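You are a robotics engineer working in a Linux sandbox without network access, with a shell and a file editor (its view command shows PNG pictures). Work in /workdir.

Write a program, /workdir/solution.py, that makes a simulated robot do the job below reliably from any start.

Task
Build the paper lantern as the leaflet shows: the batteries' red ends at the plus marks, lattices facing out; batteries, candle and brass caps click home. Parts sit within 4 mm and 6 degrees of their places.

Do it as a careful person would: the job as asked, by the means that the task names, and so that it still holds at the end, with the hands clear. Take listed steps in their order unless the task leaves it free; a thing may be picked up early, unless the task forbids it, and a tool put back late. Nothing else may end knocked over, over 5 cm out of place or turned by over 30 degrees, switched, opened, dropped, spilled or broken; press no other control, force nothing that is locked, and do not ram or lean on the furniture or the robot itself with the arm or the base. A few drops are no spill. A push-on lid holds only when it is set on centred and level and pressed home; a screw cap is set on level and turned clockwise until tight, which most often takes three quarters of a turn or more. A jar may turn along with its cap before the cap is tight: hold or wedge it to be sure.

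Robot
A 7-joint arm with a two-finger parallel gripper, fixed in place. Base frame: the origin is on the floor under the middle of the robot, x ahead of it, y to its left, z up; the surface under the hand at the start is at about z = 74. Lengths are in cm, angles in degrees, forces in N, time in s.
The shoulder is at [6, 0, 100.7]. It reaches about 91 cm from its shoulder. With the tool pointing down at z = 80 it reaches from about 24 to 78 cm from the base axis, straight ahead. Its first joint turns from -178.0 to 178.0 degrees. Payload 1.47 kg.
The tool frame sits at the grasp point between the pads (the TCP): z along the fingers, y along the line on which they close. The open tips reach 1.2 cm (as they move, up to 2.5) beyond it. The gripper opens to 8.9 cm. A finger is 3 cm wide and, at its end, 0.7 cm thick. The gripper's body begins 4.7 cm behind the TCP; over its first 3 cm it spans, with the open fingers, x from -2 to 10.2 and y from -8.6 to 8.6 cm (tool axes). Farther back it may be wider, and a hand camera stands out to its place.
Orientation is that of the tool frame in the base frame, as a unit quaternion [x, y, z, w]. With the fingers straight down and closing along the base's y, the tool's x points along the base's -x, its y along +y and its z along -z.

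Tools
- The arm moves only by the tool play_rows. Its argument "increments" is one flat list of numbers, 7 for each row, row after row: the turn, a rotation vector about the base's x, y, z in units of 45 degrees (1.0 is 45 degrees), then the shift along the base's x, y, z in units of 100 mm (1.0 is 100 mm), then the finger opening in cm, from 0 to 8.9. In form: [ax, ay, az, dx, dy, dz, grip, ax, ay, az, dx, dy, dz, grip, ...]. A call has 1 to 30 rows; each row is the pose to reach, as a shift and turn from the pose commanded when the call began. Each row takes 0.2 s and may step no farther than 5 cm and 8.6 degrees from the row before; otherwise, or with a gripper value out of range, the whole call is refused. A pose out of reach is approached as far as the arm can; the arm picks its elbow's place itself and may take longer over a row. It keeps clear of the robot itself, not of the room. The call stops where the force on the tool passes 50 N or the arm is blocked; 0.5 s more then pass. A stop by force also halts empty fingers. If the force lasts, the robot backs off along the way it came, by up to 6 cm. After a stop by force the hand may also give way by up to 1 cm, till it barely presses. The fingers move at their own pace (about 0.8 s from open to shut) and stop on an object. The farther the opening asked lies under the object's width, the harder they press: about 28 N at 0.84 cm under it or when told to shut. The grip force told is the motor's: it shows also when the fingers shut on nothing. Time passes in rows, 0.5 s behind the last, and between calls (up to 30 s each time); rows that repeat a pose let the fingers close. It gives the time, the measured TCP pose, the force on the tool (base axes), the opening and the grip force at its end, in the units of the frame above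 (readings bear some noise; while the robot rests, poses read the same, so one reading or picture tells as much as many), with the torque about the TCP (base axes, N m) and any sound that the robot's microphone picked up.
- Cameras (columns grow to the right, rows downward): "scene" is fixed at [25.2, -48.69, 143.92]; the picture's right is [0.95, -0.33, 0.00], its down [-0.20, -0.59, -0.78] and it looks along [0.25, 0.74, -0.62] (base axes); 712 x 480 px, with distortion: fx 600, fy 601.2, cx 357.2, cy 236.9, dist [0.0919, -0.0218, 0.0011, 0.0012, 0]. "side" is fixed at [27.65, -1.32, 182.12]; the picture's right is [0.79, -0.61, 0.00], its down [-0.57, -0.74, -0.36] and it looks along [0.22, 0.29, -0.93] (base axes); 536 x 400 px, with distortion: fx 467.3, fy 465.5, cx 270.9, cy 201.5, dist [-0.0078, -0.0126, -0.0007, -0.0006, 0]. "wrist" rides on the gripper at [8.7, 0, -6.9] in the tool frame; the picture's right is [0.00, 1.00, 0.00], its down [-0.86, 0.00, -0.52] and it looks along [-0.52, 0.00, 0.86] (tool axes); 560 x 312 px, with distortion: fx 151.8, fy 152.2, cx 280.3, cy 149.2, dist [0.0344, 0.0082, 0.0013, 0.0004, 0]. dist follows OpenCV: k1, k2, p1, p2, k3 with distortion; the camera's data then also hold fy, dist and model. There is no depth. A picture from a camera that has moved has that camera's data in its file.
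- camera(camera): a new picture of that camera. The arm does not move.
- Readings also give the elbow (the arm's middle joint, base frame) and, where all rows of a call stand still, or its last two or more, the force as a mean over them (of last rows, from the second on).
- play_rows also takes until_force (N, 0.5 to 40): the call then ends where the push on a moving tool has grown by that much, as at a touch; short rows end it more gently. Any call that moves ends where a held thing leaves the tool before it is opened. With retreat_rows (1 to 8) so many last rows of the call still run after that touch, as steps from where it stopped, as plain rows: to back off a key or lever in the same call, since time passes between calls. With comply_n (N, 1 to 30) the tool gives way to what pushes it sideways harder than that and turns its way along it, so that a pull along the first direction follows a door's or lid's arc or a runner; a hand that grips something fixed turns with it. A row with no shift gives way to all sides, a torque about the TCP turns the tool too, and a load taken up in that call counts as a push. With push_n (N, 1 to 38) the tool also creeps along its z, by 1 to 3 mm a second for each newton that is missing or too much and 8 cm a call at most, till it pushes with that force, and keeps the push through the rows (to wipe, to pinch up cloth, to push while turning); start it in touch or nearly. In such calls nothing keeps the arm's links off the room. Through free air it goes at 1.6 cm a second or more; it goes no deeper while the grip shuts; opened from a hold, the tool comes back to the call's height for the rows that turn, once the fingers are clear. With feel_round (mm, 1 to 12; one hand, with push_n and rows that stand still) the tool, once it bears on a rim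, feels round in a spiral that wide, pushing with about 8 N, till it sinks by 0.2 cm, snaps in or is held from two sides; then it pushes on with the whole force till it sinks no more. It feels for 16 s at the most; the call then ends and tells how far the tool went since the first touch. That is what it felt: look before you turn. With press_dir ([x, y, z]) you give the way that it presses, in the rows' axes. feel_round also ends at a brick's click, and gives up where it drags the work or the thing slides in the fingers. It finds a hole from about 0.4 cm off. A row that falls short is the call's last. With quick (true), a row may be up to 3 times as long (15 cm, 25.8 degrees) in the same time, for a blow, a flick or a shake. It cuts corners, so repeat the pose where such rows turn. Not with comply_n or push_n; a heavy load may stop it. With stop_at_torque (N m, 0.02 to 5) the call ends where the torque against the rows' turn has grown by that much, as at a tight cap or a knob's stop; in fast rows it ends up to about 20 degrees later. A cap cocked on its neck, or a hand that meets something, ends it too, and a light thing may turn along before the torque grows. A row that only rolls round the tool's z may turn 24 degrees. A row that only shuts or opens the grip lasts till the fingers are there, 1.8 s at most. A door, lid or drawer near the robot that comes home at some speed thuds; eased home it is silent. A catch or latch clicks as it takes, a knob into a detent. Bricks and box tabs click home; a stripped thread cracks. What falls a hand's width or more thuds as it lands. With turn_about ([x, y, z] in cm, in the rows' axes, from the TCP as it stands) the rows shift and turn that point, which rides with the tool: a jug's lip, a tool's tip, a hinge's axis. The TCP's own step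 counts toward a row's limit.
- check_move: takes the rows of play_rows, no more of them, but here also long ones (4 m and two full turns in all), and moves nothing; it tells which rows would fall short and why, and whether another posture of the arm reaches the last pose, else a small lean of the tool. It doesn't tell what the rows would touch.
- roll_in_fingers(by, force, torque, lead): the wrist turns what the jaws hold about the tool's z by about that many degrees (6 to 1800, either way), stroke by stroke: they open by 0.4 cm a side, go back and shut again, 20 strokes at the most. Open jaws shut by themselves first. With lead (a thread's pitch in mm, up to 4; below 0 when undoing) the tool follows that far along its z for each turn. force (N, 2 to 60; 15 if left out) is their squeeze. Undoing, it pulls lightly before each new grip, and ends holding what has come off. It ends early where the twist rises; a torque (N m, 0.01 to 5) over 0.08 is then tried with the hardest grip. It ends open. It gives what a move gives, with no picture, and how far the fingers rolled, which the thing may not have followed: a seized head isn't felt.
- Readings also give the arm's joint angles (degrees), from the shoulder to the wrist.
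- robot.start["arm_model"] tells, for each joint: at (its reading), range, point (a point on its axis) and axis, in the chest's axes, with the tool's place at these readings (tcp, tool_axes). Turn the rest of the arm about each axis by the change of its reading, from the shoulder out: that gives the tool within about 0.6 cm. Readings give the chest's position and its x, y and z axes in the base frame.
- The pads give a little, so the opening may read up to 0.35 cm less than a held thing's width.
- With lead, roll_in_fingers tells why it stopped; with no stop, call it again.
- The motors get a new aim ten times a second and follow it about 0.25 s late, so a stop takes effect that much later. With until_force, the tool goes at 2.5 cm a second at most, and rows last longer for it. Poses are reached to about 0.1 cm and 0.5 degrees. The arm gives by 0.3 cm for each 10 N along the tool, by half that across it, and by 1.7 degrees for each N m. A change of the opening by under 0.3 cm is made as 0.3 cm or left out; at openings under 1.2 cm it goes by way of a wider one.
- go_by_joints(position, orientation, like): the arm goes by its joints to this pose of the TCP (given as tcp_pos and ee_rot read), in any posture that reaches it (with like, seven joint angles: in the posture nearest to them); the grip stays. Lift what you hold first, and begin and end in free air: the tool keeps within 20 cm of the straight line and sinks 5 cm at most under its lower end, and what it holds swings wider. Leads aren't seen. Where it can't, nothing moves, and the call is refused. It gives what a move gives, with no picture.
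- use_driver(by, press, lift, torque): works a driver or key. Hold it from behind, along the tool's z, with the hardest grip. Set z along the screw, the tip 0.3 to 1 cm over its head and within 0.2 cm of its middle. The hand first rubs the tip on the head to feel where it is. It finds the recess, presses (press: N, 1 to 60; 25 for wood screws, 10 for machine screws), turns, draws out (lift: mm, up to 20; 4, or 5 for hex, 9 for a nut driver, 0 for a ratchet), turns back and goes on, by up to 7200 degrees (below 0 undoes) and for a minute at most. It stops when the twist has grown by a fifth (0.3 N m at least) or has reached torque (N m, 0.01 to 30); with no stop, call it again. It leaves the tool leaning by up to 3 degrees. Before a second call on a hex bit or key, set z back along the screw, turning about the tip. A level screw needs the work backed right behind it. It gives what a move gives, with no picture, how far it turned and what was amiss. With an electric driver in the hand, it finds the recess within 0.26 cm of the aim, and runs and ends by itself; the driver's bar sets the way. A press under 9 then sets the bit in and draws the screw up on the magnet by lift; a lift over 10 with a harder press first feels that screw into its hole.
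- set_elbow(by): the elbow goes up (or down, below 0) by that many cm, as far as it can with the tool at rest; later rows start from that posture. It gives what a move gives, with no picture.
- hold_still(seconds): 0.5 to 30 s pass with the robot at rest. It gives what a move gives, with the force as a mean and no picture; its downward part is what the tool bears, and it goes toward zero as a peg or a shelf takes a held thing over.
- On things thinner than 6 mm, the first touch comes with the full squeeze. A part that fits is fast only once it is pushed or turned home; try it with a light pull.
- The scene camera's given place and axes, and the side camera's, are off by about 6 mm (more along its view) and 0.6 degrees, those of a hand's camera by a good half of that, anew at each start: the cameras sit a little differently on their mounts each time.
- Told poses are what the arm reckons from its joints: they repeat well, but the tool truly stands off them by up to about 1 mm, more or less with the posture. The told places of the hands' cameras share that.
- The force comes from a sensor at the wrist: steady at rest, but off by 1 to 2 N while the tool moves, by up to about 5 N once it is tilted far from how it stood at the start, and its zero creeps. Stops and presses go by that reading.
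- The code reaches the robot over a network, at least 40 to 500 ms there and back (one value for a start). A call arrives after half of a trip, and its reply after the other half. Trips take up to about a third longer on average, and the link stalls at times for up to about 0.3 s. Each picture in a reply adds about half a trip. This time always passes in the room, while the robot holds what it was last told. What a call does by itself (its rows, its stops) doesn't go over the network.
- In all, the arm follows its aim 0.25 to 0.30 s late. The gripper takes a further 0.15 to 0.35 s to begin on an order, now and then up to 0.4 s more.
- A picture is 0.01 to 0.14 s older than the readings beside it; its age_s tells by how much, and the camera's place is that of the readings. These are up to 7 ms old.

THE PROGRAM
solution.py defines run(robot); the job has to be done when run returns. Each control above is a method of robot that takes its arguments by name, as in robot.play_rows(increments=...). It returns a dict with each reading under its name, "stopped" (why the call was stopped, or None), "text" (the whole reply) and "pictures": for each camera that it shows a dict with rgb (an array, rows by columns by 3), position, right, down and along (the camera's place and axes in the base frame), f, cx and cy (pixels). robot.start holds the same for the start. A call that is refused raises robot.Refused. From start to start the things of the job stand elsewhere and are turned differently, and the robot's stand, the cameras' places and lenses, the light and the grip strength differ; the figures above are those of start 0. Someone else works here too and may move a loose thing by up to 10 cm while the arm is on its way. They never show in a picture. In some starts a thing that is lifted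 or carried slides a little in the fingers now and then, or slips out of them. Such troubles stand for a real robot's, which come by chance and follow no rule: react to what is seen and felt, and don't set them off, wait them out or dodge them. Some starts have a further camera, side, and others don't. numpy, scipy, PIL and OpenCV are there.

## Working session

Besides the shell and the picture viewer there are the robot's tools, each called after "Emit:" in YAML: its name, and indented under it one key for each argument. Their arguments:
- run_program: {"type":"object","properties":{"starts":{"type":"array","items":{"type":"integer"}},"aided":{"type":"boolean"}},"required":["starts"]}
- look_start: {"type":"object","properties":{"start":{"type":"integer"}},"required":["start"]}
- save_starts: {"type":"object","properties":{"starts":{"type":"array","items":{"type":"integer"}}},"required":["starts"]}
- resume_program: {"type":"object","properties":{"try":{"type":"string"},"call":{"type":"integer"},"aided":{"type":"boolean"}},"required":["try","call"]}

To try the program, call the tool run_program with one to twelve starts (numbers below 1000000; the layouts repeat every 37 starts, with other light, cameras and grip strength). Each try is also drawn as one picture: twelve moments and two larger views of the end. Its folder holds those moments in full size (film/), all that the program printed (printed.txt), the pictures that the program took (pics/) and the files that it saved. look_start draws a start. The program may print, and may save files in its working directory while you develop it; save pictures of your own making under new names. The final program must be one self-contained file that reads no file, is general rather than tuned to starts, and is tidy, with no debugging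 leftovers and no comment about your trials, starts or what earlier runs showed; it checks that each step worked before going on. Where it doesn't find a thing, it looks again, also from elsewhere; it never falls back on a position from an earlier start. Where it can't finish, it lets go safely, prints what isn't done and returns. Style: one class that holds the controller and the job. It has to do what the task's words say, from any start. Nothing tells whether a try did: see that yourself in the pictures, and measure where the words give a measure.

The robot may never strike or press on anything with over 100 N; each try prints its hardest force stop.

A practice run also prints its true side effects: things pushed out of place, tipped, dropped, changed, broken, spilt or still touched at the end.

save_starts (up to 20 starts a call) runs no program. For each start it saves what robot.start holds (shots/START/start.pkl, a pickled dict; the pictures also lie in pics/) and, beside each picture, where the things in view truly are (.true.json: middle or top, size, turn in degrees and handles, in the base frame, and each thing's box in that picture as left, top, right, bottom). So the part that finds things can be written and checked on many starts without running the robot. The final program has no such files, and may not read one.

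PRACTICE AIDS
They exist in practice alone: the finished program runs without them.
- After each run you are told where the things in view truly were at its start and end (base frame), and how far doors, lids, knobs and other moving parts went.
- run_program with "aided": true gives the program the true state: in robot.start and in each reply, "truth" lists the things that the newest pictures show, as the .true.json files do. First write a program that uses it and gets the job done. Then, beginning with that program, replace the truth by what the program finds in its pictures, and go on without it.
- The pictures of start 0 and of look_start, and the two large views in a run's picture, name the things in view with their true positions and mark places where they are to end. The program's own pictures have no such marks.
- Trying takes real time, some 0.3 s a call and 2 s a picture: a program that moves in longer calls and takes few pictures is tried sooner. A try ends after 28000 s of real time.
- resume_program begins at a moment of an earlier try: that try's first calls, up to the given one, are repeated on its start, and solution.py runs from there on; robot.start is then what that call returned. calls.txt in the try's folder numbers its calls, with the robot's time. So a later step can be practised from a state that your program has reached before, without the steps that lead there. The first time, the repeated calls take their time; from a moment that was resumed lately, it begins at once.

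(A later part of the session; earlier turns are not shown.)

```bash
cd /workdir && cat src/e_plan.py
```

```text
# ---------------------------------------------------------------- reach and room

SHOULDER = np.array([6, 0, 100.7])
UPPER_ARM, FOREARM, WRIST_OFFSET, WRIST_RADIUS, HAND_LENGTH = 29.8, 35.1, 7.6, 7.0, 24.7


def dot(a, b):
    return (a * b).sum(-1)


def tilt_of(T):
    """How far the fingers are from pointing straight down."""
    return np.degrees(np.arccos(np.clip(-T[..., 2, 2], -1, 1)))


def wrist_of(T):
    """Where the forearm ends, counted from the shoulder."""
    along = T[..., :3, 2]
    out = T[..., :3, 3] - HAND_LENGTH * along - SHOULDER
    return out - WRIST_OFFSET * unit(out - dot(out, along)[..., None] * along)


def strain(T):
    """How awkward tool poses are for the arm with its elbow up and its wrist bent down; infinite if it can't."""
    along, wrist = T[..., :3, 2], wrist_of(T)
    span, level = np.linalg.norm(wrist, axis=-1), np.hypot(wrist[..., 0], wrist[..., 1])
    bend = np.arccos(np.clip((FOREARM ** 2 + span ** 2 - UPPER_ARM ** 2) / (2 * FOREARM * span), -1, 1))
    dip = (np.arctan2(-wrist[..., 2], level) + bend + np.radians(12.75))[..., None]
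    radial = unit(wrist * (1, 1, 0))
    forearm = np.cos(dip) * radial - np.sin(dip) * Z
    hinge = unit(np.cross(forearm, along))
    twist, flex, roll = (np.degrees(np.arccos(np.clip(dot(a, b), -1, 1)))
                         for a, b in ((hinge, np.cross(Z, radial)), (forearm, along), (-hinge, T[..., :3, 1])))
    cost = roll / 250 + ramp(roll, 120, 160) + ramp(span, 60, 64) + ramp(flex, 30, 14) + 1.5 * ramp(twist, 45, 85)
    possible = (span < 64) & (level > 14) & (flex > 14) & (flex < 160) & (twist < 85) & (roll < 160)
    return np.where(possible, cost, np.inf)


def lean_cost(tilt):
    """The price of working with the fingers that far from upright."""
    return np.where(tilt < 62, tilt / 30 + 2 * ramp(tilt, 42, 62), np.inf)


def to_polar(T):
    """Azimuth, radius and height about the arm's axis, the fingers' swing (two numbers) and their twist."""
    offset = T[:3, 3] - SHOULDER
    local = turn(Z, -bearing(offset)) @ T
    swing = unit(np.cross(-Z, local[:3, 2])) * tilt_of(T)
    upright = nudge(np.r_[0, 0, 0, -swing]) @ local
    return np.r_[bearing(offset), np.hypot(*offset[:2]), T[2, 3], swing[:2], bearing(upright[:3, 0])]


def from_polar(p):
    return shift(*SHOULDER[:2]) @ turn(Z, p[0]) @ nudge(np.r_[p[1], 0, p[2], p[3], p[4], 0]) @ hand_pose((0, 0, 0), p[5])


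def polar_leg(a, b, step=4.0, turn_step=7.5):
    """The poses after a, up to b, on the way round the arm's axis."""
    d = b - a
    length = np.linalg.norm([np.radians(d[0]) * max(a[1], b[1]), d[1], d[2]])
    angle = np.hypot(abs(d[0] + d[5]) + abs(d[0]) * tilt_of(from_polar(b)) / 60, np.hypot(d[3], d[4]))
    count = int(max(length / step, angle / turn_step)) + 1
    return [from_polar(a + d * k / count) for k in range(1, count + 1)]


def straight_leg(A, B, step, turn_step=7.5):
    length, angle = apart(A, B)
    count = int(max(length / step, angle / turn_step)) + 1
    return [blend(A, B, k / count) for k in range(1, count + 1)]


def raised(p, height):
    """A polar pose taken up to a height and drawn in as far as the arm's reach asks."""
    q = np.r_[p[:2], max(p[2], height), p[3:]]
    for inward in np.arange(0, 30, 1.5):
        trial = q - (0, inward, 0, 0, 0, 0)
        if np.isfinite(strain(from_polar(trial * (1, 1, 1, 1, 1, 0)))):
            return trial
    return q


def room_of(things, slack=0.0):
    """The things as obstacles: points on all their edges, and their larger solids. The hand may cut slack off its berth."""
    points, bodies = [np.zeros((1, 3))], []
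    for item in things:
        for body in getattr(item.model, "room", item.model.solids):
            points.append(apply(item.pose, body.skin))
            if body.radius > 1.4:
                bodies.append(placed(item.pose, body))
    return SimpleNamespace(points=np.vstack(points), bodies=bodies, slack=slack)


def hand_load(opening, model=None, grip=None):
    """What moves with the tool, as solids, their place on the tool and the extra berth that they need."""
    solids = hand_solids(opening)
    load = [(solids[:4], np.eye(4), 0.0), (solids[4:] + HAND_CAMERA, np.eye(4), 0.4)]
    return load + ([(model.solids, grip, 0.0)] if model is not None else [])


def gap(T, load, room, enough=2.0):
    """About how far the load at a tool pose stays from the table and the obstacles."""
    least = enough
    if tilt_of(T) > 25:
        least = min(least, np.linalg.norm(room.points - SHOULDER - wrist_of(T), axis=1).min() - WRIST_RADIUS)
    for solids, place, berth in load:
        frame, berth = T @ place, berth - room.slack
        skin = apply(frame, np.vstack([body.skin for body in solids]))
        low, high = skin.min(0) - least - berth, skin.max(0) + least + berth
        least = min(least, skin[:, 2].min() - TABLE - berth)
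        points = apply(inverse(frame), room.points[((room.points > low) & (room.points < high)).all(1)])
        for body in solids if len(points) else ():
            near = points[dot(points - body.middle, points - body.middle) < (body.radius + least + berth) ** 2]
            if len(near):
                least = min(least, -depth_in(body, near).max() - berth)
        for body in room.bodies:
            if (body.middle > low - body.radius).all() and (body.middle < high + body.radius).all():
                least = min(least, -depth_in(body, skin).max() - berth)
        if least < 0:
            break
    return least


def route(start, goal, load, room):
    """Rows between two polar poses, over whatever stands between them; None if there is no way."""
    ends = np.array([gap(from_polar(p), load, room) - 0.1 for p in (start, goal)])
    for berth, at_ends in ((1.2, np.minimum(ends, 1.0)), (0.6, np.minimum(ends, 0.1))):
        for height in np.r_[0, np.arange(min(start[2], goal[2]) + 3, 122, 3)]:
            vias = [start, raised(start, height), raised(goal, height), goal]
            legs = [leg for leg in zip(vias, vias[1:], (at_ends[0], berth, at_ends[1])) if np.abs(leg[0] - leg[1]).max() > 1e-3]
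            if all(gap(T, load, room) >= need for a, b, need in legs for T in polar_leg(a, b, 2.0)):
                return [T for a, b, _ in legs for T in polar_leg(a, b) + [from_polar(b)]] or [from_polar(goal)]
    return None


OUTLOOKS = spots(range(-135, 136, 15), (-15, 0, 15, 30, 45, 60), (0, -25, 25))
OUTLOOK_TURNS = np.array([hand_pose((0, 0, 0), heading, pitch) for heading, pitch, _ in OUTLOOKS])
OUTLOOK_SIGHTS = np.array([SIGHT * np.cos(a) + Y * np.sin(a) for a in np.radians(OUTLOOKS[:, 2])])


def vantage(point, distance, current, load, things, twist=None, earlier=()):
    """A tool pose from which the camera has a good look at a point, from another side than the earlier views."""
    room = room_of(things)
    screens = [(item.model.solids, item.pose) for item in things
               if np.linalg.norm(middle_of(item) - point) > 2 and item.model.radius > 4]
    turns = turn(Z, bearing(point - SHOULDER)) @ OUTLOOK_TURNS
    sights = np.einsum("nij,nj->ni", turns[:, :3, :3], OUTLOOK_SIGHTS)
    costs = np.abs(OUTLOOKS[:, 1]) / 50 + np.abs(OUTLOOKS[:, 2]) / 150 + ramp(sights[:, 2], -0.75, -0.5)
    if twist is None:
        costs += np.arccos(np.clip((np.einsum("nij,ij->n", turns[:, :3, :3], current[:3, :3]) - 1) / 2, -1, 1)) / 2.5
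    else:
        costs += np.abs(OUTLOOKS[:, 0] - twist) / 30
    for view in earlier:
        alike = sights @ unit(point - view.told[:3, 3])
        costs += 2.5 * ramp(alike, 0.74, 0.97) + 3 * ramp(alike, 0.97, 0.995)
    extras = np.array([0, 3, 7, 12, 18])
    poses = np.repeat(turns[:, None], len(extras), 1)
    poses[..., :3, 3] = point - (distance + extras)[:, None] * sights[:, None] - (turns[:, :3, :3] @ CAMERA_PLACE)[:, None]
    costs, poses, best = (costs[:, None] + extras / 6 + strain(poses)).ravel(), poses.reshape(-1, 4, 4), (np.inf, None)
    for k in np.argsort(costs)[:600]:
        if costs[k] < best[0] and gap(poses[k], load, room) > 1.5:
            hidden = hidden_from(apply(poses[k], CAMERA_PLACE), point + spots([-1, 1], [-1, 1], [0.5]), screens).mean()
            best = min(best, (costs[k] + 3 * hidden, poses[k]), key=lambda choice: choice[0])
    return best[1]


# ---------------------------------------------------------------- grasps

LEAST_GAP = 0.1
RELEASE = 0.7
HOVER = 3.0
PAD_PLACES = np.array([(aside, short) for aside in (0, -0.6, 0.6, -1.1, 1.1, -1.9, 1.9, -3, 3)
                       for short in (0, 0.15, 0.35, 0.6, 0.8, 1.4)])


def hand_axes(item, manner):
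    """The turns of the tool, in a thing's frame, in which it may be taken in this manner."""
    up = item.pose[2, :3]
    standing = manner.axes is None and abs(up[2]) > 0.85
    if manner.axes is None:
        first = 0 if standing else bearing(np.cross(up, Z))
        axes = [turn(Z, first + angle)[:3, 0] for angle in range(0, 360, 15)]
    else:
        axes = [side * axis for axis in manner.axes for side in (1, -1)]
    for axis in axes:
        lengthwise = abs(axis[2]) > 0.9
        start = unit(up * (1, 1, 0)) if lengthwise else unit(Z - axis[2] * axis)
        for pitch in np.arange(0, 360, 7.5 if abs(up @ axis) < 0.72 else 360):
            along = -turn(axis, pitch)[:3, :3] @ start
            if up @ along < (-0.8 if standing else -0.42) and abs(up @ axis) < 0.72:
                yield np.c_[np.cross(axis, along), axis, along]


def pick_options(item, held=None):
    """The grasps that the arm can reach: tool poses in the thing's frame, their manners and their costs."""
    if held:
        return inverse(held.grip)[None], [held.manner], np.zeros(1)
    floor = max(TABLE, apply(item.pose, item.model.corners)[:, 2].min() - 0.4)
    grasps, manners, costs = [], [], []
    for manner in WAYS[item.model.name]:
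        tip = tip_reach(manner.width)
        fingers = np.vstack([body.corners for body in hand_solids(manner.width)[:2]])
        aside, short = PAD_PLACES[PAD_PLACES[:, 1] < manner.depth + 0.25].T
        on_pad = np.c_[aside, 0 * aside, tip - manner.depth + short]
        for R in hand_axes(item, manner):
            contacts = ((manner.contacts - manner.anchor) @ R)[None] + on_pad[:, None]
            held = ((np.abs(contacts[..., 0]) < 1.36) & (contacts[..., 2] < tip - 0.17) & (contacts[..., 2] > tip - 3)).sum(1)
            places = manner.anchor - on_pad @ R.T
            lowest = apply(item.pose, places)[:, 2] + (fingers @ (item.pose[2, :3] @ R)).min()
            for k in np.flatnonzero((held >= manner.least) & (lowest > floor + LEAST_GAP)):
                grasps.append(pose(R, places[k]))
                manners.append(manner)
                costs.append(manner.cost + 0.45 * abs(aside[k]) + 1.5 * short[k] + manner.least / held[k])
    grasps = np.array(grasps).reshape(-1, 4, 4)
    tools = item.pose @ grasps
    costs = costs + lean_cost(tilt_of(tools)) + np.maximum(strain(tools), strain(moved(tools, lift_of(item) * Z)))
    keep = np.flatnonzero(np.isfinite(costs))
    return grasps[keep], [manners[k] for k in keep], costs[keep]


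def lift_of(item):
    return LIFT.get(item.model.name, 2.2)


def standoff(item, tool):
    """The pose from which the open fingers go straight to a grasp."""
    top = apply(inverse(tool) @ item.pose, item.model.corners)[:, 2].min()
    return tool @ shift(z=-np.clip(3.7 - top, 3, 7))


def straightened(grip, manner):
    """How a part lies in the tool's frame once the pads have closed on it."""
    closing = grip[1, :3]
    axes = [unit(closing * (1, 1, 0))] if manner.axes is None else [s * axis for axis in manner.axes for s in (1, -1)]
    axis = grip[:3, :3] @ max(axes, key=lambda other: other @ closing)
    anchor = apply(grip, manner.anchor)
    return shift(anchor[0], 0, anchor[2]) @ turn(np.cross(axis, Y), angle_between(axis, Y)) @ shift(*-anchor) @ grip


def least_gap(poses, room):
    least = 0.6
    for T, opening in poses:
        if least >= LEAST_GAP:
            least = min(least, gap(T, hand_load(opening), room, least))
    return least


def pick_gap(item, tool, width, room):
    """The room that the hand has for a pick, and how far it should open."""
    closed = least_gap([(tool, width), (moved(tool, lift_of(item) * Z), width)], room)
    if closed < LEAST_GAP:
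        return closed, width
    before = standoff(item, tool)
    for opening in (width + 1.8, width + 1.2, width + 0.7):
        least = min(closed, least_gap([(blend(tool, before, share), opening) for share in (0, 0.4, 1)], room))
        if least >= min(closed, 0.3) - 0.03:
            break
    return least, opening


def place_gap(tool, width, rise, room):
    return least_gap([(tool, width)] + [(moved(tool, share * rise * Z), width + RELEASE) for share in (0, 0.5, 1)], room)


def cheapest(item, grasps, manners, totals, placing, room, held):
    """Goes through a table of costs (grasp by goal) and yields the plans that have room, the best first.

    placing(g, k) gives the rest of a plan, or None.
    """
    picks, waiting = {}, []
    order = np.argsort(totals, axis=None)[:np.isfinite(totals).sum()]
    for g, k in zip(*np.unravel_index(order[:20000], totals.shape)):
        while waiting and waiting[0].cost <= totals[g, k] + 0.15:
            yield waiting.pop(0)
        if g not in picks:
            picks[g] = (1, None) if held else pick_gap(item, item.pose @ grasps[g], manners[g].width, room)
        plan = placing(g, k) if picks[g][0] >= LEAST_GAP else None
        if plan is not None:
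            plan.grasp, plan.manner, plan.opening = grasps[g], manners[g], picks[g][1]
            plan.cost = totals[g, k] + 3 * sum(max(0.0, 0.25 - left) for left in (picks[g][0], plan.gap))
            waiting = sorted(waiting + [plan], key=lambda other: other.cost)
    yield from waiting


def seat_plans(item, seats, plinth, room, held=None):
    """Plans that take a thing straight to one of the seats."""
    grasps, manners, costs = pick_options(item, held)
    exact = [k for k in np.argsort(costs) if not manners[k].cost][:2000]
    grasps, manners, costs = grasps[exact], [manners[k] for k in exact], costs[exact]
    goals = [(seat, seat.pose @ turn(Z, k * 360 / item.model.twins)) for seat in seats for k in range(item.model.twins)]
    places = np.array([plinth.pose @ T for _, T in goals])[None] @ grasps[:, None]
    rise, gaps = seats[0].entry + HOVER, {}
    totals, upright = np.full(places.shape[:2], np.inf), tilt_of(places) < 55
    totals[upright] = 2 * lean_cost(tilt_of(places[upright])) + np.maximum(strain(places[upright]), strain(moved(places[upright], rise * Z)))

    def placing(g, k):
        key = tuple(np.round(places[g, k, :3].ravel(), 2))
        if key not in gaps:
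            gaps[key] = place_gap(places[g, k], manners[g].width, rise, room) if len(gaps) < 1500 else 0
        if gaps[key] >= LEAST_GAP:
            return SimpleNamespace(place=places[g, k], rise=rise, gap=gaps[key], seat=goals[k][0], goal=goals[k][1])

    return cheapest(item, grasps, manners, totals + costs[:, None], placing, room, held)


def free_spots(item, things, table):
    """Level places on the table or a mat with room round them for the thing, the handiest first."""
    others = [other for other in things if other is not item]
    points = np.vstack([apply(other.pose, body.skin) for other in others
                        for body in getattr(other.model, "room", other.model.solids)])
    tree, tall = cKDTree(points[:, :2]), cKDTree(points[points[:, 2] > 80, :2])
    grid = spots(np.arange(0, 75, 2), np.arange(-60, 75, 2), [0])
    grid[:, 2] = ground_height(grid, [other for other in others if is_mat(other)])
    radius = np.linalg.norm(grid[:, :2] - SHOULDER[:2], axis=1)
    inland = np.array([cv2.pointPolygonTest(table, tuple(p), True) - 1 for p in grid[:, :2]])
    clear = np.minimum(tree.query(grid[:, :2])[0], inland) * (inland > item.model.radius)
    for other in others:
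        for body in getattr(other.model, "room", other.model.solids[:0 if is_mat(other) else None]):
            clear[depth_in(body, apply(inverse(other.pose), grid + 0.5 * Z)) > 0] = -1
    cost = (np.abs(radius - 45) / 10 - np.minimum(clear - item.model.radius, 4) / 2
            - np.minimum(tall.query(grid[:, :2])[0], 16) / 8 + np.linalg.norm(grid - middle_of(item), axis=1) / 80)
    chosen = []
    for k in np.argsort(cost):
        if clear[k] > min(item.model.radius, 3) + 0.8 and 30 < radius[k] < 66 and all(np.linalg.norm(grid[k] - spot) > 5 for spot in chosen):
            chosen.append(grid[k])
    return np.array(chosen[:10]).reshape(-1, 3)


def spot_plans(item, on_side, places, room, held=None):
    """Plans that set a thing down at one of the places: on its end or flat, or else lying with its top away from the robot."""
    grasps, manners, costs = pick_options(item, held)
    model = item.model
    if on_side:
        ups = unit(-grasps[:, :3, 2] * (1, 1, 0))
    else:
        ups = np.tile(Z * (np.sign(item.pose[2, 2]) if model is RAIL else 1), (len(grasps), 1))
    tilts = np.degrees(np.arccos(np.clip(-dot(ups, grasps[:, :3, 2]), -1, 1)))
    leans = np.minimum(np.array([0, 0.5, 1]) * RIGHTS_ITSELF.get(model.name, 0), tilts[:, None])
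    totals = costs[:, None] + 1.2 * lean_cost(tilts[:, None] - leans) + leans / 30
    stands = np.array([flat(*place, heading) for place in places for heading in range(0, 360, 30)]).reshape(-1, 4, 4)
    dislike, outward = np.arange(len(stands)) // 12 * 0.15, unit((stands[:, :3, 3] - SHOULDER) * (1, 1, 0))
    taken = cKDTree(room.points[:, :2])

    def placing(g, k):
        u = grasps[g, :3, :3].T @ ups[g]
        hinge = unit(np.cross(u, -Z) + 1e-6 * Y)
        tool = hand_pose((0, 0, 0), 0) @ turn(hinge, tilts[g] - leans[g, k])
        part = tool @ inverse(grasps[g])
        tool = moved(tool, -np.r_[apply(part, model.middle)[:2], apply(part, model.corners)[:, 2].min()])
        if gap(moved(tool, TABLE * Z), hand_load(manners[g].width + RELEASE), room_of([])) < LEAST_GAP:
            return None
        lie = tool @ turn(hinge, leans[g, k]) @ inverse(grasps[g])
        lies = stands @ moved(lie, -np.r_[apply(lie, model.middle)[:2], apply(lie, model.corners)[:, 2].min()])
        cost = np.maximum(strain(stands @ tool), strain(moved(stands @ tool, HOVER * Z))) + dislike
        cost -= dot(lies[:, :3, 2], outward) * (on_side and model is not BATTERY)
        free = (s for s in np.argsort(cost)[:np.isfinite(cost).sum()]
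                if taken.query(apply(lies[s], model.points[::4])[:, :2])[0].min() > 0.8)
        for s in itertools.islice(free, 20):
            left = place_gap(stands[s] @ tool, manners[g].width, HOVER, room)
            if left >= LEAST_GAP:
                dislike[s] += 1
                dislike[s // 12 * 12:][:12] += 0.2
                return SimpleNamespace(place=stands[s] @ tool, rise=HOVER, gap=left, seat=None, goal=lies[s])

    return cheapest(item, grasps, manners, totals, placing, room, held)


def best_plan(item, seats, plinth, things, table, held=None, slack=0.0):
    """The best plan for a part: straight to a seat, or else to a place where it can be taken better.

    Without seats, any free place will do. A fallen post is first stood up, to show which way its grooves face.
    """
    model, room = item.model, room_of([other for other in things if other is not item], slack)
    fallen = model is POST and (held.origin if held else item.pose)[2, 2] < 0.9
    direct = next(seat_plans(item, seats, plinth, room, held), None) if seats and not fallen else None
    if model is POST and item.carrier is not None or direct is not None and direct.cost < 6 + 3 * item.moves:
        return direct
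    places = free_spots(item, things, table)
    choices = [(direct.cost, direct)] if direct else []
    for on_side in SIDES.get(model.name, ()):
        for plan in itertools.islice(spot_plans(item, on_side, places, room, held), 5 if seats else 1):
            ready = seats and not (on_side and model is POST)
            after = next(seat_plans(thing(model, plan.goal), seats, plinth, room), None) if ready else None
            if after or not seats or item.moves < 3:
                choices.append((1 + 0.3 * plan.cost + (after.cost if after else 20 + on_side), plan))
            if after and after.cost < 4:
                break
    return min(choices, key=lambda choice: choice[0])[1] if choices else None
```

```bash
cd /workdir && sed -n 1,380p src/m_builder.py
```

```text
# ---------------------------------------------------------------- the builder

WORKSPACE = (40, 10), 75
GIVE = 0.015
DETENT = 0.2
SEATED = 0.45
SWAYS = (0.6, 0.9, 1.1, 1.1, 1.3, 1.1, 1.3, 1.1)
ACROSS = (0, 0.09, -0.09, 0, 0.18, -0.18, 0.05, -0.05, 0.27, -0.27)
SEARCH_PATTERN = [(0, 0)] + [(r * np.cos(a), r * np.sin(a)) for r, count in ((0.15, 6), (0.3, 10))
                             for a in np.arange(count) * 2 * np.pi / count]


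class LanternBuilder:
    """Moves the arm, keeps track of the things on the table and builds the lantern."""

    def __init__(self, robot):
        self.robot = robot
        self.working_on = self.latched = None
        self.pictures = self.searches = 0
        self.read(robot.start)
        self.aim, self.asked = self.tool, min(self.opening, WIDEST)
        self.camera = self.fix = np.eye(4)
        self.things, self.steps = [], leaflet_steps()
        self.table = self.plinth = self.held = None

    # ------------------------------------------------------------ moving

    def read(self, reply):
        self.reply = reply
        self.tool = pose(Rotation.from_quat(reply["ee_rot"]).as_matrix(), reply["tcp_pos"])
        self.force, self.opening = np.array(reply["ft_force"], float), reply["grip_width"]
        self.joints = np.array(reply["joint angles"], float)
        for sound in re.findall("snap|click|pop", reply["text"]):
            self.latched = None if sound == "pop" else self.working_on

    def play(self, rows, opening=None, **options):
        """Runs through tool poses and tells whether the arm got to the last of them."""
        self.asked = self.asked if opening is None else float(np.clip(opening, 0, WIDEST))
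        while rows:
            count = 1
            while count < min(len(rows), 30) and apart(self.aim, rows[count])[1] < 120:
                count += 1
            sent, rows = rows[:count], rows[count:]
            increments = [np.r_[rotation_between(self.aim, T) / 45, (T - self.aim)[:3, 3] / 10, self.asked] for T in sent]
            self.read(self.robot.play_rows(increments=np.ravel(increments).tolist(), **options))
            halted = bool(self.reply["stopped"]) or "out of reach" in self.reply["text"]
            if "on the row's line" in self.reply["text"]:
                way = [blend(A, B, share) for A, B in zip([self.aim] + sent, sent) for share in np.linspace(0, 1, 11)]
                self.aim = min(way, key=lambda T: np.linalg.norm((T - self.tool)[:3, 3]))
            else:
                self.aim = self.tool if halted else sent[-1]
            if apart(self.aim, self.tool)[0] > 0.3 + 0.08 * np.linalg.norm(self.force):
                self.aim, halted = self.tool, True
            if halted:
                return False
        return True

    def line(self, goal, step=2.0, opening=None, **options):
        return self.play(straight_leg(self.aim, goal, step), opening, **options)

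    def rise(self, height, step=2.0):
        return self.line(moved(self.aim, height * Z), step)

    def set_fingers(self, opening):
        self.play([self.aim] * 2, opening)

    def others(self, *items):
        """All things but these and the one in the hand."""
        left_out = [item.number for item in items] + ([self.held.item.number] if self.held else [])
        return [other for other in self.things if other.number not in left_out]

    def load(self, opening=None):
        if self.held:
            return hand_load(self.opening, self.held.item.model, self.held.grip)
        return hand_load(max(self.opening, opening or 0))

    def place_about_axis(self):
        """The aim in polar terms, its twist counted the way the wrist is wound."""
        place = to_polar(self.aim)
        if abs(place[5]) > 120 and place[5] * self.joints[6] > 0:
            place[5] -= 360 * np.sign(place[5])
        return place

    def follow_route(self, goal, opening=None):
        rows = route(self.place_about_axis(), goal, self.load(opening), room_of(self.others()))
        if rows is None:
            raise RuntimeError("there is no way for the hand")
        arrived = self.play(rows, opening)
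        self.check_hold()
        return arrived

    def swing_to(self, goal, like):
        """Goes to a pose by the joints, in a posture like the given one; tells whether that could be done."""
        try:
            self.read(self.robot.go_by_joints(position=goal[:3, 3].tolist(), like=np.array(like, float).tolist(),
                                              orientation=Rotation.from_matrix(goal[:3, :3]).as_quat().tolist()))
        except self.robot.Refused:
            return False
        self.aim = goal if apart(goal, self.tool)[0] < 0.25 else self.tool
        self.check_hold()
        return True

    def straighten_arm(self):
        """Brings the elbow, which wanders as the arm moves, back over the middle of the arm."""
        start, room = self.place_about_axis(), room_of(self.others())
        free = [p for p in (raised(start, start[2] + up) for up in range(0, 40, 4))
                if gap(from_polar(p), self.load(), room, 6) > 5]
        if free and free[0][2] > start[2]:
            self.follow_route(free[0])
        place = self.place_about_axis()
        if self.joints[5] < 0 or not self.swing_to(self.aim, [place[0], self.joints[1], 0, self.joints[3], 0, self.joints[5], -place[5]]):
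            self.rise(max(0, 108 - self.aim[2, 3]))
            self.swing_to(from_polar((place[0], 42, 112, 0, 0, 0)), [place[0], 0, 0, 100, 0, 80, 0])

    def travel(self, goal, opening=None):
        """Goes to a pose, over whatever stands in the way."""
        if goal is None:
            raise RuntimeError("there is no place for the hand")
        for again in (False, True):
            if again or abs(self.joints[2]) > 50 or self.joints[5] < 0:
                self.straighten_arm()
            arrived = self.follow_route(to_polar(goal), opening)
            distance, angle = apart(self.tool, goal)
            if 0.13 < distance < 0.6 and angle < 3 and not self.reply["stopped"]:
                self.note("resync", None, round(distance, 2), round(angle, 1))  #DEV
                self.aim = self.tool
                arrived = self.line(goal)
            if arrived:
                return
            self.note("SHORT", None, self.reply["stopped"], np.round(apart(self.aim, goal), 1), self.joints)  #DEV
        raise RuntimeError("the arm did not get where it was sent")

    # ------------------------------------------------------------ looking

    def snap(self):
        picture = self.robot.camera(camera="wrist")["pictures"]["wrist"]
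        view = make_view(picture, self.tool, self.opening)
        self.pictures += 1
        self.camera = blend(self.camera, inverse(self.tool) @ view.told, 1 / self.pictures)
        view.tool, view.fix = view.told @ inverse(self.camera), self.fix
        if self.held:
            self.held.item.pose = view.tool @ self.held.grip
        self.seen(view, picture)  #DEV
        return view

    def look_at(self, point, distance, twist=None, earlier=()):
        self.travel(vantage(np.array(point), distance, self.aim, self.load(), self.others(), twist, earlier))
        return self.snap()

    def look_round(self, point, distance, count=2):
        views = []
        for _ in range(count):
            views.append(self.look_at(point, distance, earlier=views))
        return views

    def screens(self, *items):
        """The things that may hide these from the camera."""
        return [other for other in self.things if not other.lost and all(other is not item for item in items)]

    def carried(self, item):
        return [other for other in self.things if other.carrier is item]

    def move(self, item, T):
        """Notes a new pose for a thing and for all that it carries."""
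        change = (on_table(item.model, T) if is_large(item.model) else T) @ inverse(item.pose)
        for other in [item] + self.carried(item):
            other.pose = change @ other.pose

    def set_lost(self, item, lost):
        for other in [item] + self.carried(item):
            other.lost, other.views = lost, []

    def collect(self, model, views, centre, half):
        """Searches the views for the things of a model that are lost or not yet known."""
        known = [item for item in self.things if item.model is model]
        lost = [item for item in known if item.lost]
        wanted = next(count for kind, count in STOCK if kind is model) - len(known) + len(lost)
        for result in search(model, views, self.screens(), self.table, centre, half, wanted) if wanted else ():
            if lost:
                item = lost.pop(np.argmin([apart(other.pose, result.pose)[0] for other in lost]))
            else:
                item = thing(model, result.pose)
                self.things += [item] + [thing(part, item.pose @ T, item) for part, T in RACKED.get(model.name, ())]
            self.move(item, result.pose)
            self.set_lost(item, False)
            item.views = result.views
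            self.note("found", result)  #DEV

    def sweep(self, radius, height, azimuths):
        views = []
        for azimuth in sorted(azimuths, reverse=bool(bearing(self.aim[:3, 3] - SHOULDER) > 15)):
            T = from_polar((azimuth, radius, height, 0, -20, 0))
            if gap(T, self.load(), room_of(self.others())) > 1.5:
                self.travel(T)
                views.append(self.snap())
        return views

    def survey(self):
        """Finds the table, the large things on it and as many of the small ones as show."""
        self.rise(max(0, 110 - self.aim[2, 3]))
        views = []
        for radius, height, azimuths in ((44, 114, (75, 35, -5, -45)), (52, 110, (95, 55, 15, -25, -65))):
            views += self.sweep(radius, height, azimuths)
            self.table = table_outline(views, *WORKSPACE)
            for model, _ in STOCK[:4] if self.table is not None else ():
                self.collect(model, views, *WORKSPACE)
            if sum(is_large(item.model) for item in self.things) == 4:
                break
        else:
            raise RuntimeError("the plinth, the mats and the leaflet were not all found")
        self.plinth = next(item for item in self.things if item.model is PLINTH)
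        self.calibrate()
        for view in views:
            view.fix = self.fix
        for mat in [item for item in self.things if is_mat(item)]:
            close = []
            for x in (8, -8):
                close.append(self.look_at(apply(mat.pose, (x, -9, 0)), 27, earlier=close))
            mat.views = mat.views + close
            views += close
        for item in self.things:
            if is_large(item.model) and item is not self.plinth:
                self.refit(item, item.views, (0.5, 0.5, 0.03, 0.1, 0.1, 2))
        for model, _ in STOCK[4:9]:
            self.collect(model, views, *WORKSPACE)

    def calibrate(self):
        """Finds how the camera sits on the hand from views of the plinth from all sides."""
        for _ in range(4):
            T, others = self.plinth.pose, self.screens(self.plinth)
            views = [self.look_at(T[:3, 3], distance, twist) for twist, distance in ((-110, 19), (-20, 30), (15, 17), (110, 19))]
            for reaches in ((12, 10, 8, 6, 4, 3), (8, 6, 4, 3, 2, 1.5, 1.5, 1.5)):
                T = fit(PLINTH, on_table(PLINTH, T), views, (1, 1, 0.03, 0.1, 0.1, 3), others, reaches,
                        camera_spread=(0.4, 0.4, 0.6, 0.5, 0.5, 0.5)).pose
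            self.note("calibrated", fit_level(PLINTH, T, views, [0.01] * 6, others, (1.5,)), np.round([agreement(PLINTH, T, view, others) for view in views], 2), vec(views[0].fix))  #DEV
            if min(agreement(PLINTH, T, view, others) for view in views) > 0.38:
                self.fix = views[0].fix
                return self.move(self.plinth, T)
            self.find_again(self.plinth)
        raise RuntimeError("the plinth could not be measured")

    def refit(self, item, views, spread):
        """Measures a thing anew whose pose is nearly known; tells whether it is there."""
        others = self.screens(item)
        results = [fit_level(item.model, item.pose @ turn(X, lean), views, spread, others, (5, 4, 3, 2, 1.5, 1.5))
                   for lean in ((0, -4, 4, -8, 8) if item.model in PANELS else (0,))]
        result = max(results, key=lambda other: other.worth + 0.05 * (other is results[0]))
        newest = agreement(item.model, result.pose, views[-1], others)
        self.note("refit", result, round(newest, 2), apply(result.pose, item.model.middle) - middle_of(item), rotation_between(item.pose, result.pose))  #DEV
        if newest < 0.25 or result.colour < 0.25:
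            return False
        self.move(item, result.pose)
        item.views = views[-3:]
        return True

    def relocate(self, item, views, afresh=False):
        """Measures a part in views of which the last is new; tells whether it is still there."""
        if item.carrier is not None:
            return self.refit(item, views, IN_RACK)
        model, others = item.model, self.screens(item)
        result = locate(model, item.pose, views, others)
        if afresh:
            rival = identify(model, plan_under(item, others), views, others)
            result = rival if rival.worth > 1.03 * result.worth else result
            result = rolled_right(result, others) if model is POST else result
        newest, alone = agreement(model, result.pose, views[-1], others), locate(model, result.pose, views[-1:], others)
        drift = np.linalg.norm(np.subtract(*project(views[-1], [middle_of(result), middle_of(alone)])))
        self.note("locate", result, f"new {newest:.2f} alone {alone.score:.2f} {drift:.1f} up {result.pose[2, 2]:.2f}", apply(result.pose, item.model.middle) - middle_of(item))  #DEV
        if newest < 0.28 or not convincing(result) or alone.score > newest + 0.2 and drift > 4:
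            return False
        item.pose, item.views = twin_near(model, result.pose, item.pose), views[-3:]
        return True

    def measure_plinth(self, views, farthest=1.2):
        """Measures the plinth with all that is built on it; tells whether it is there."""
        plinth, parts = self.plinth, self.carried(self.plinth)
        model = joined(PLINTH, [(part.model, inverse(plinth.pose) @ part.pose) for part in parts])
        others, results = self.screens(plinth, *parts), []
        for radius in np.arange(0, farthest + 0.1, 0.4):
            results += [fit(model, moved(plinth.pose, by), views, (0.4, 0.4, 0.03, 0.1, 0.1, 2), others)
                        for by in ring(radius, 0, max(1, round(12 * radius)))]
            result = max(results, key=lambda other: other.score)
            if result.score > 0.48:
                break
        self.note("plinth", judged(result, views, others), len(results), (result.pose - plinth.pose)[:3, 3], round(rotation_between(plinth.pose, result.pose)[2], 1), result.error[[0, 1, 5]])  #DEV
        stayed = misfit(PLINTH, result.pose, plinth.pose) < 0.3
        if result.score < (0.25 if stayed else 0.36) or result.seen < 200:
            return False
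        self.move(plinth, result.pose)
        return True

    def find_again(self, item):
        """Looks for a thing that is not where it was: first round about that place, then everywhere."""
        self.set_lost(item, True)
        if item.carrier is not None and not self.held:
            self.find_again(item.carrier)
            if self.refit(item, [self.look_at(middle_of(item), 22)], IN_RACK):
                return
            item.carrier, item.lost = None, True
        centre, views = np.r_[middle_of(item)[:2], MAT_TOP], []
        for distance in (32, 26, 26):
            views.append(self.look_at(centre, distance + 8 * is_large(item.model), earlier=views))
            if len(views) > 1:
                self.collect(item.model, views, centre, 14 + item.model.radius)
                if not item.lost:
                    return
        self.search_table(item.model)
        if item.lost:
            raise RuntimeError(f"a {item.model.name} was not found again")

    def find_plinth(self):
        """Finds the plinth anew; only a pose that also fits all that is built on it counts."""
        plinth, before = self.plinth, self.plinth.pose
        if self.measure_plinth(self.look_round(before[:3, 3], 34), 2.4):
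            return
        try:
            self.find_again(plinth)
            if not self.measure_plinth(self.look_round(plinth.pose[:3, 3], 30)):
                raise RuntimeError("the plinth was not found again")
        except RuntimeError:
            self.move(plinth, before)
            self.set_lost(plinth, False)
            raise

    def search_table(self, model):
        """Looks over the whole table for the missing things of a model, each time from other places."""
        self.searches += 1
        before = sum(item.model is model for item in self.screens())
        for radius, height, step in ((42, 110, 32), (58, 102, 24), (36, 104, 32)):
            azimuths = np.arange(-65, 100, step) + self.searches * 0.38 % 1 * step
            self.collect(model, self.sweep(radius, height, azimuths), *WORKSPACE)
            if sum(item.model is model for item in self.screens()) > before:
                return

    def inspect(self, item):
        """Takes a close look at a part, and finds it again if it has gone."""
        last_known = item.pose
        for _ in range(3):
            if item.lost:
                self.find_again(item)
            point, distance = middle_of(item), 15.5 + item.model.radius / 2
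            views = self.look_round(point, distance + 3, 1) if item.carrier else self.look_round(point, distance, 2 + (item.model is POST))
            if self.relocate(item, views, afresh=True):
                return
            item.pose, item.lost = item.pose if item.carrier else last_known, True
        raise RuntimeError(f"a {item.model.name} could not be made out")

    # ------------------------------------------------------------ holding

    def check_hold(self):
        if self.held and (self.opening < self.held.width - 0.25 or "left the tool" in self.reply["text"]):
            item, grip, self.held = self.held.item, self.held.grip, None
            item.pose, item.lost = self.tool @ grip, True
            raise RuntimeError(f"a {item.model.name} slipped out of the fingers")

    def measure_hold(self, view):
        """Measures how the part lies between the pads; it may have slid or swung there."""
        held, model = self.held, self.held.item.model
        anchor = apply(held.grip, held.manner.anchor)
        T, pivot = view.tool @ held.grip, view.tool @ shift(*anchor)
        result = fit(model, T, [view], (0.15, 0.01, 0.06, 0.2, 2, 0.3), (), (4, 3, 2, 1.5, 1.5), pivot)
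        slid = [fit(model, start @ inverse(pivot) @ T, [view], (0.15, 0.01, 0.3, 0.2, 4, 0.3), (), (6, 4, 3, 2, 1.5), start)
                for drop in np.arange(0, held.manner.depth + 2, 0.42) for swing in (-18, -8, 0, 8, 18)
                for start in [moved(pivot, -drop * Z) @ turn(Y, swing)]]

        def merit(other):
            return other.score * min(1, 1.1 * other.seen / (result.seen + 1))

        best = max(slid, key=lambda other: merit(other) - 0.004 * apart(other.pose, T)[1])
        self.note("hold", judged(result, [view], ()), vec(inverse(pivot) @ result.pose @ inverse(T) @ pivot)[::2], f"| alt {best.score:.2f} n{best.seen:.0f}", vec(inverse(pivot) @ best.pose @ inverse(T) @ pivot)[::2], self.opening)  #DEV
        if merit(best) - 0.004 * apart(best.pose, T)[1] > result.score + 0.08:
            result = best
            self.note("slid", judged(result, [view], ()), vec(inverse(pivot) @ result.pose @ inverse(T) @ pivot)[::2])  #DEV
        held.grip = straightened(inverse(view.tool) @ result.pose, held.manner)
        held.item.pose = view.tool @ held.grip

    def has_slid(self):
        """Whether the held part lies much otherwise than when the fingers closed on it."""
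```

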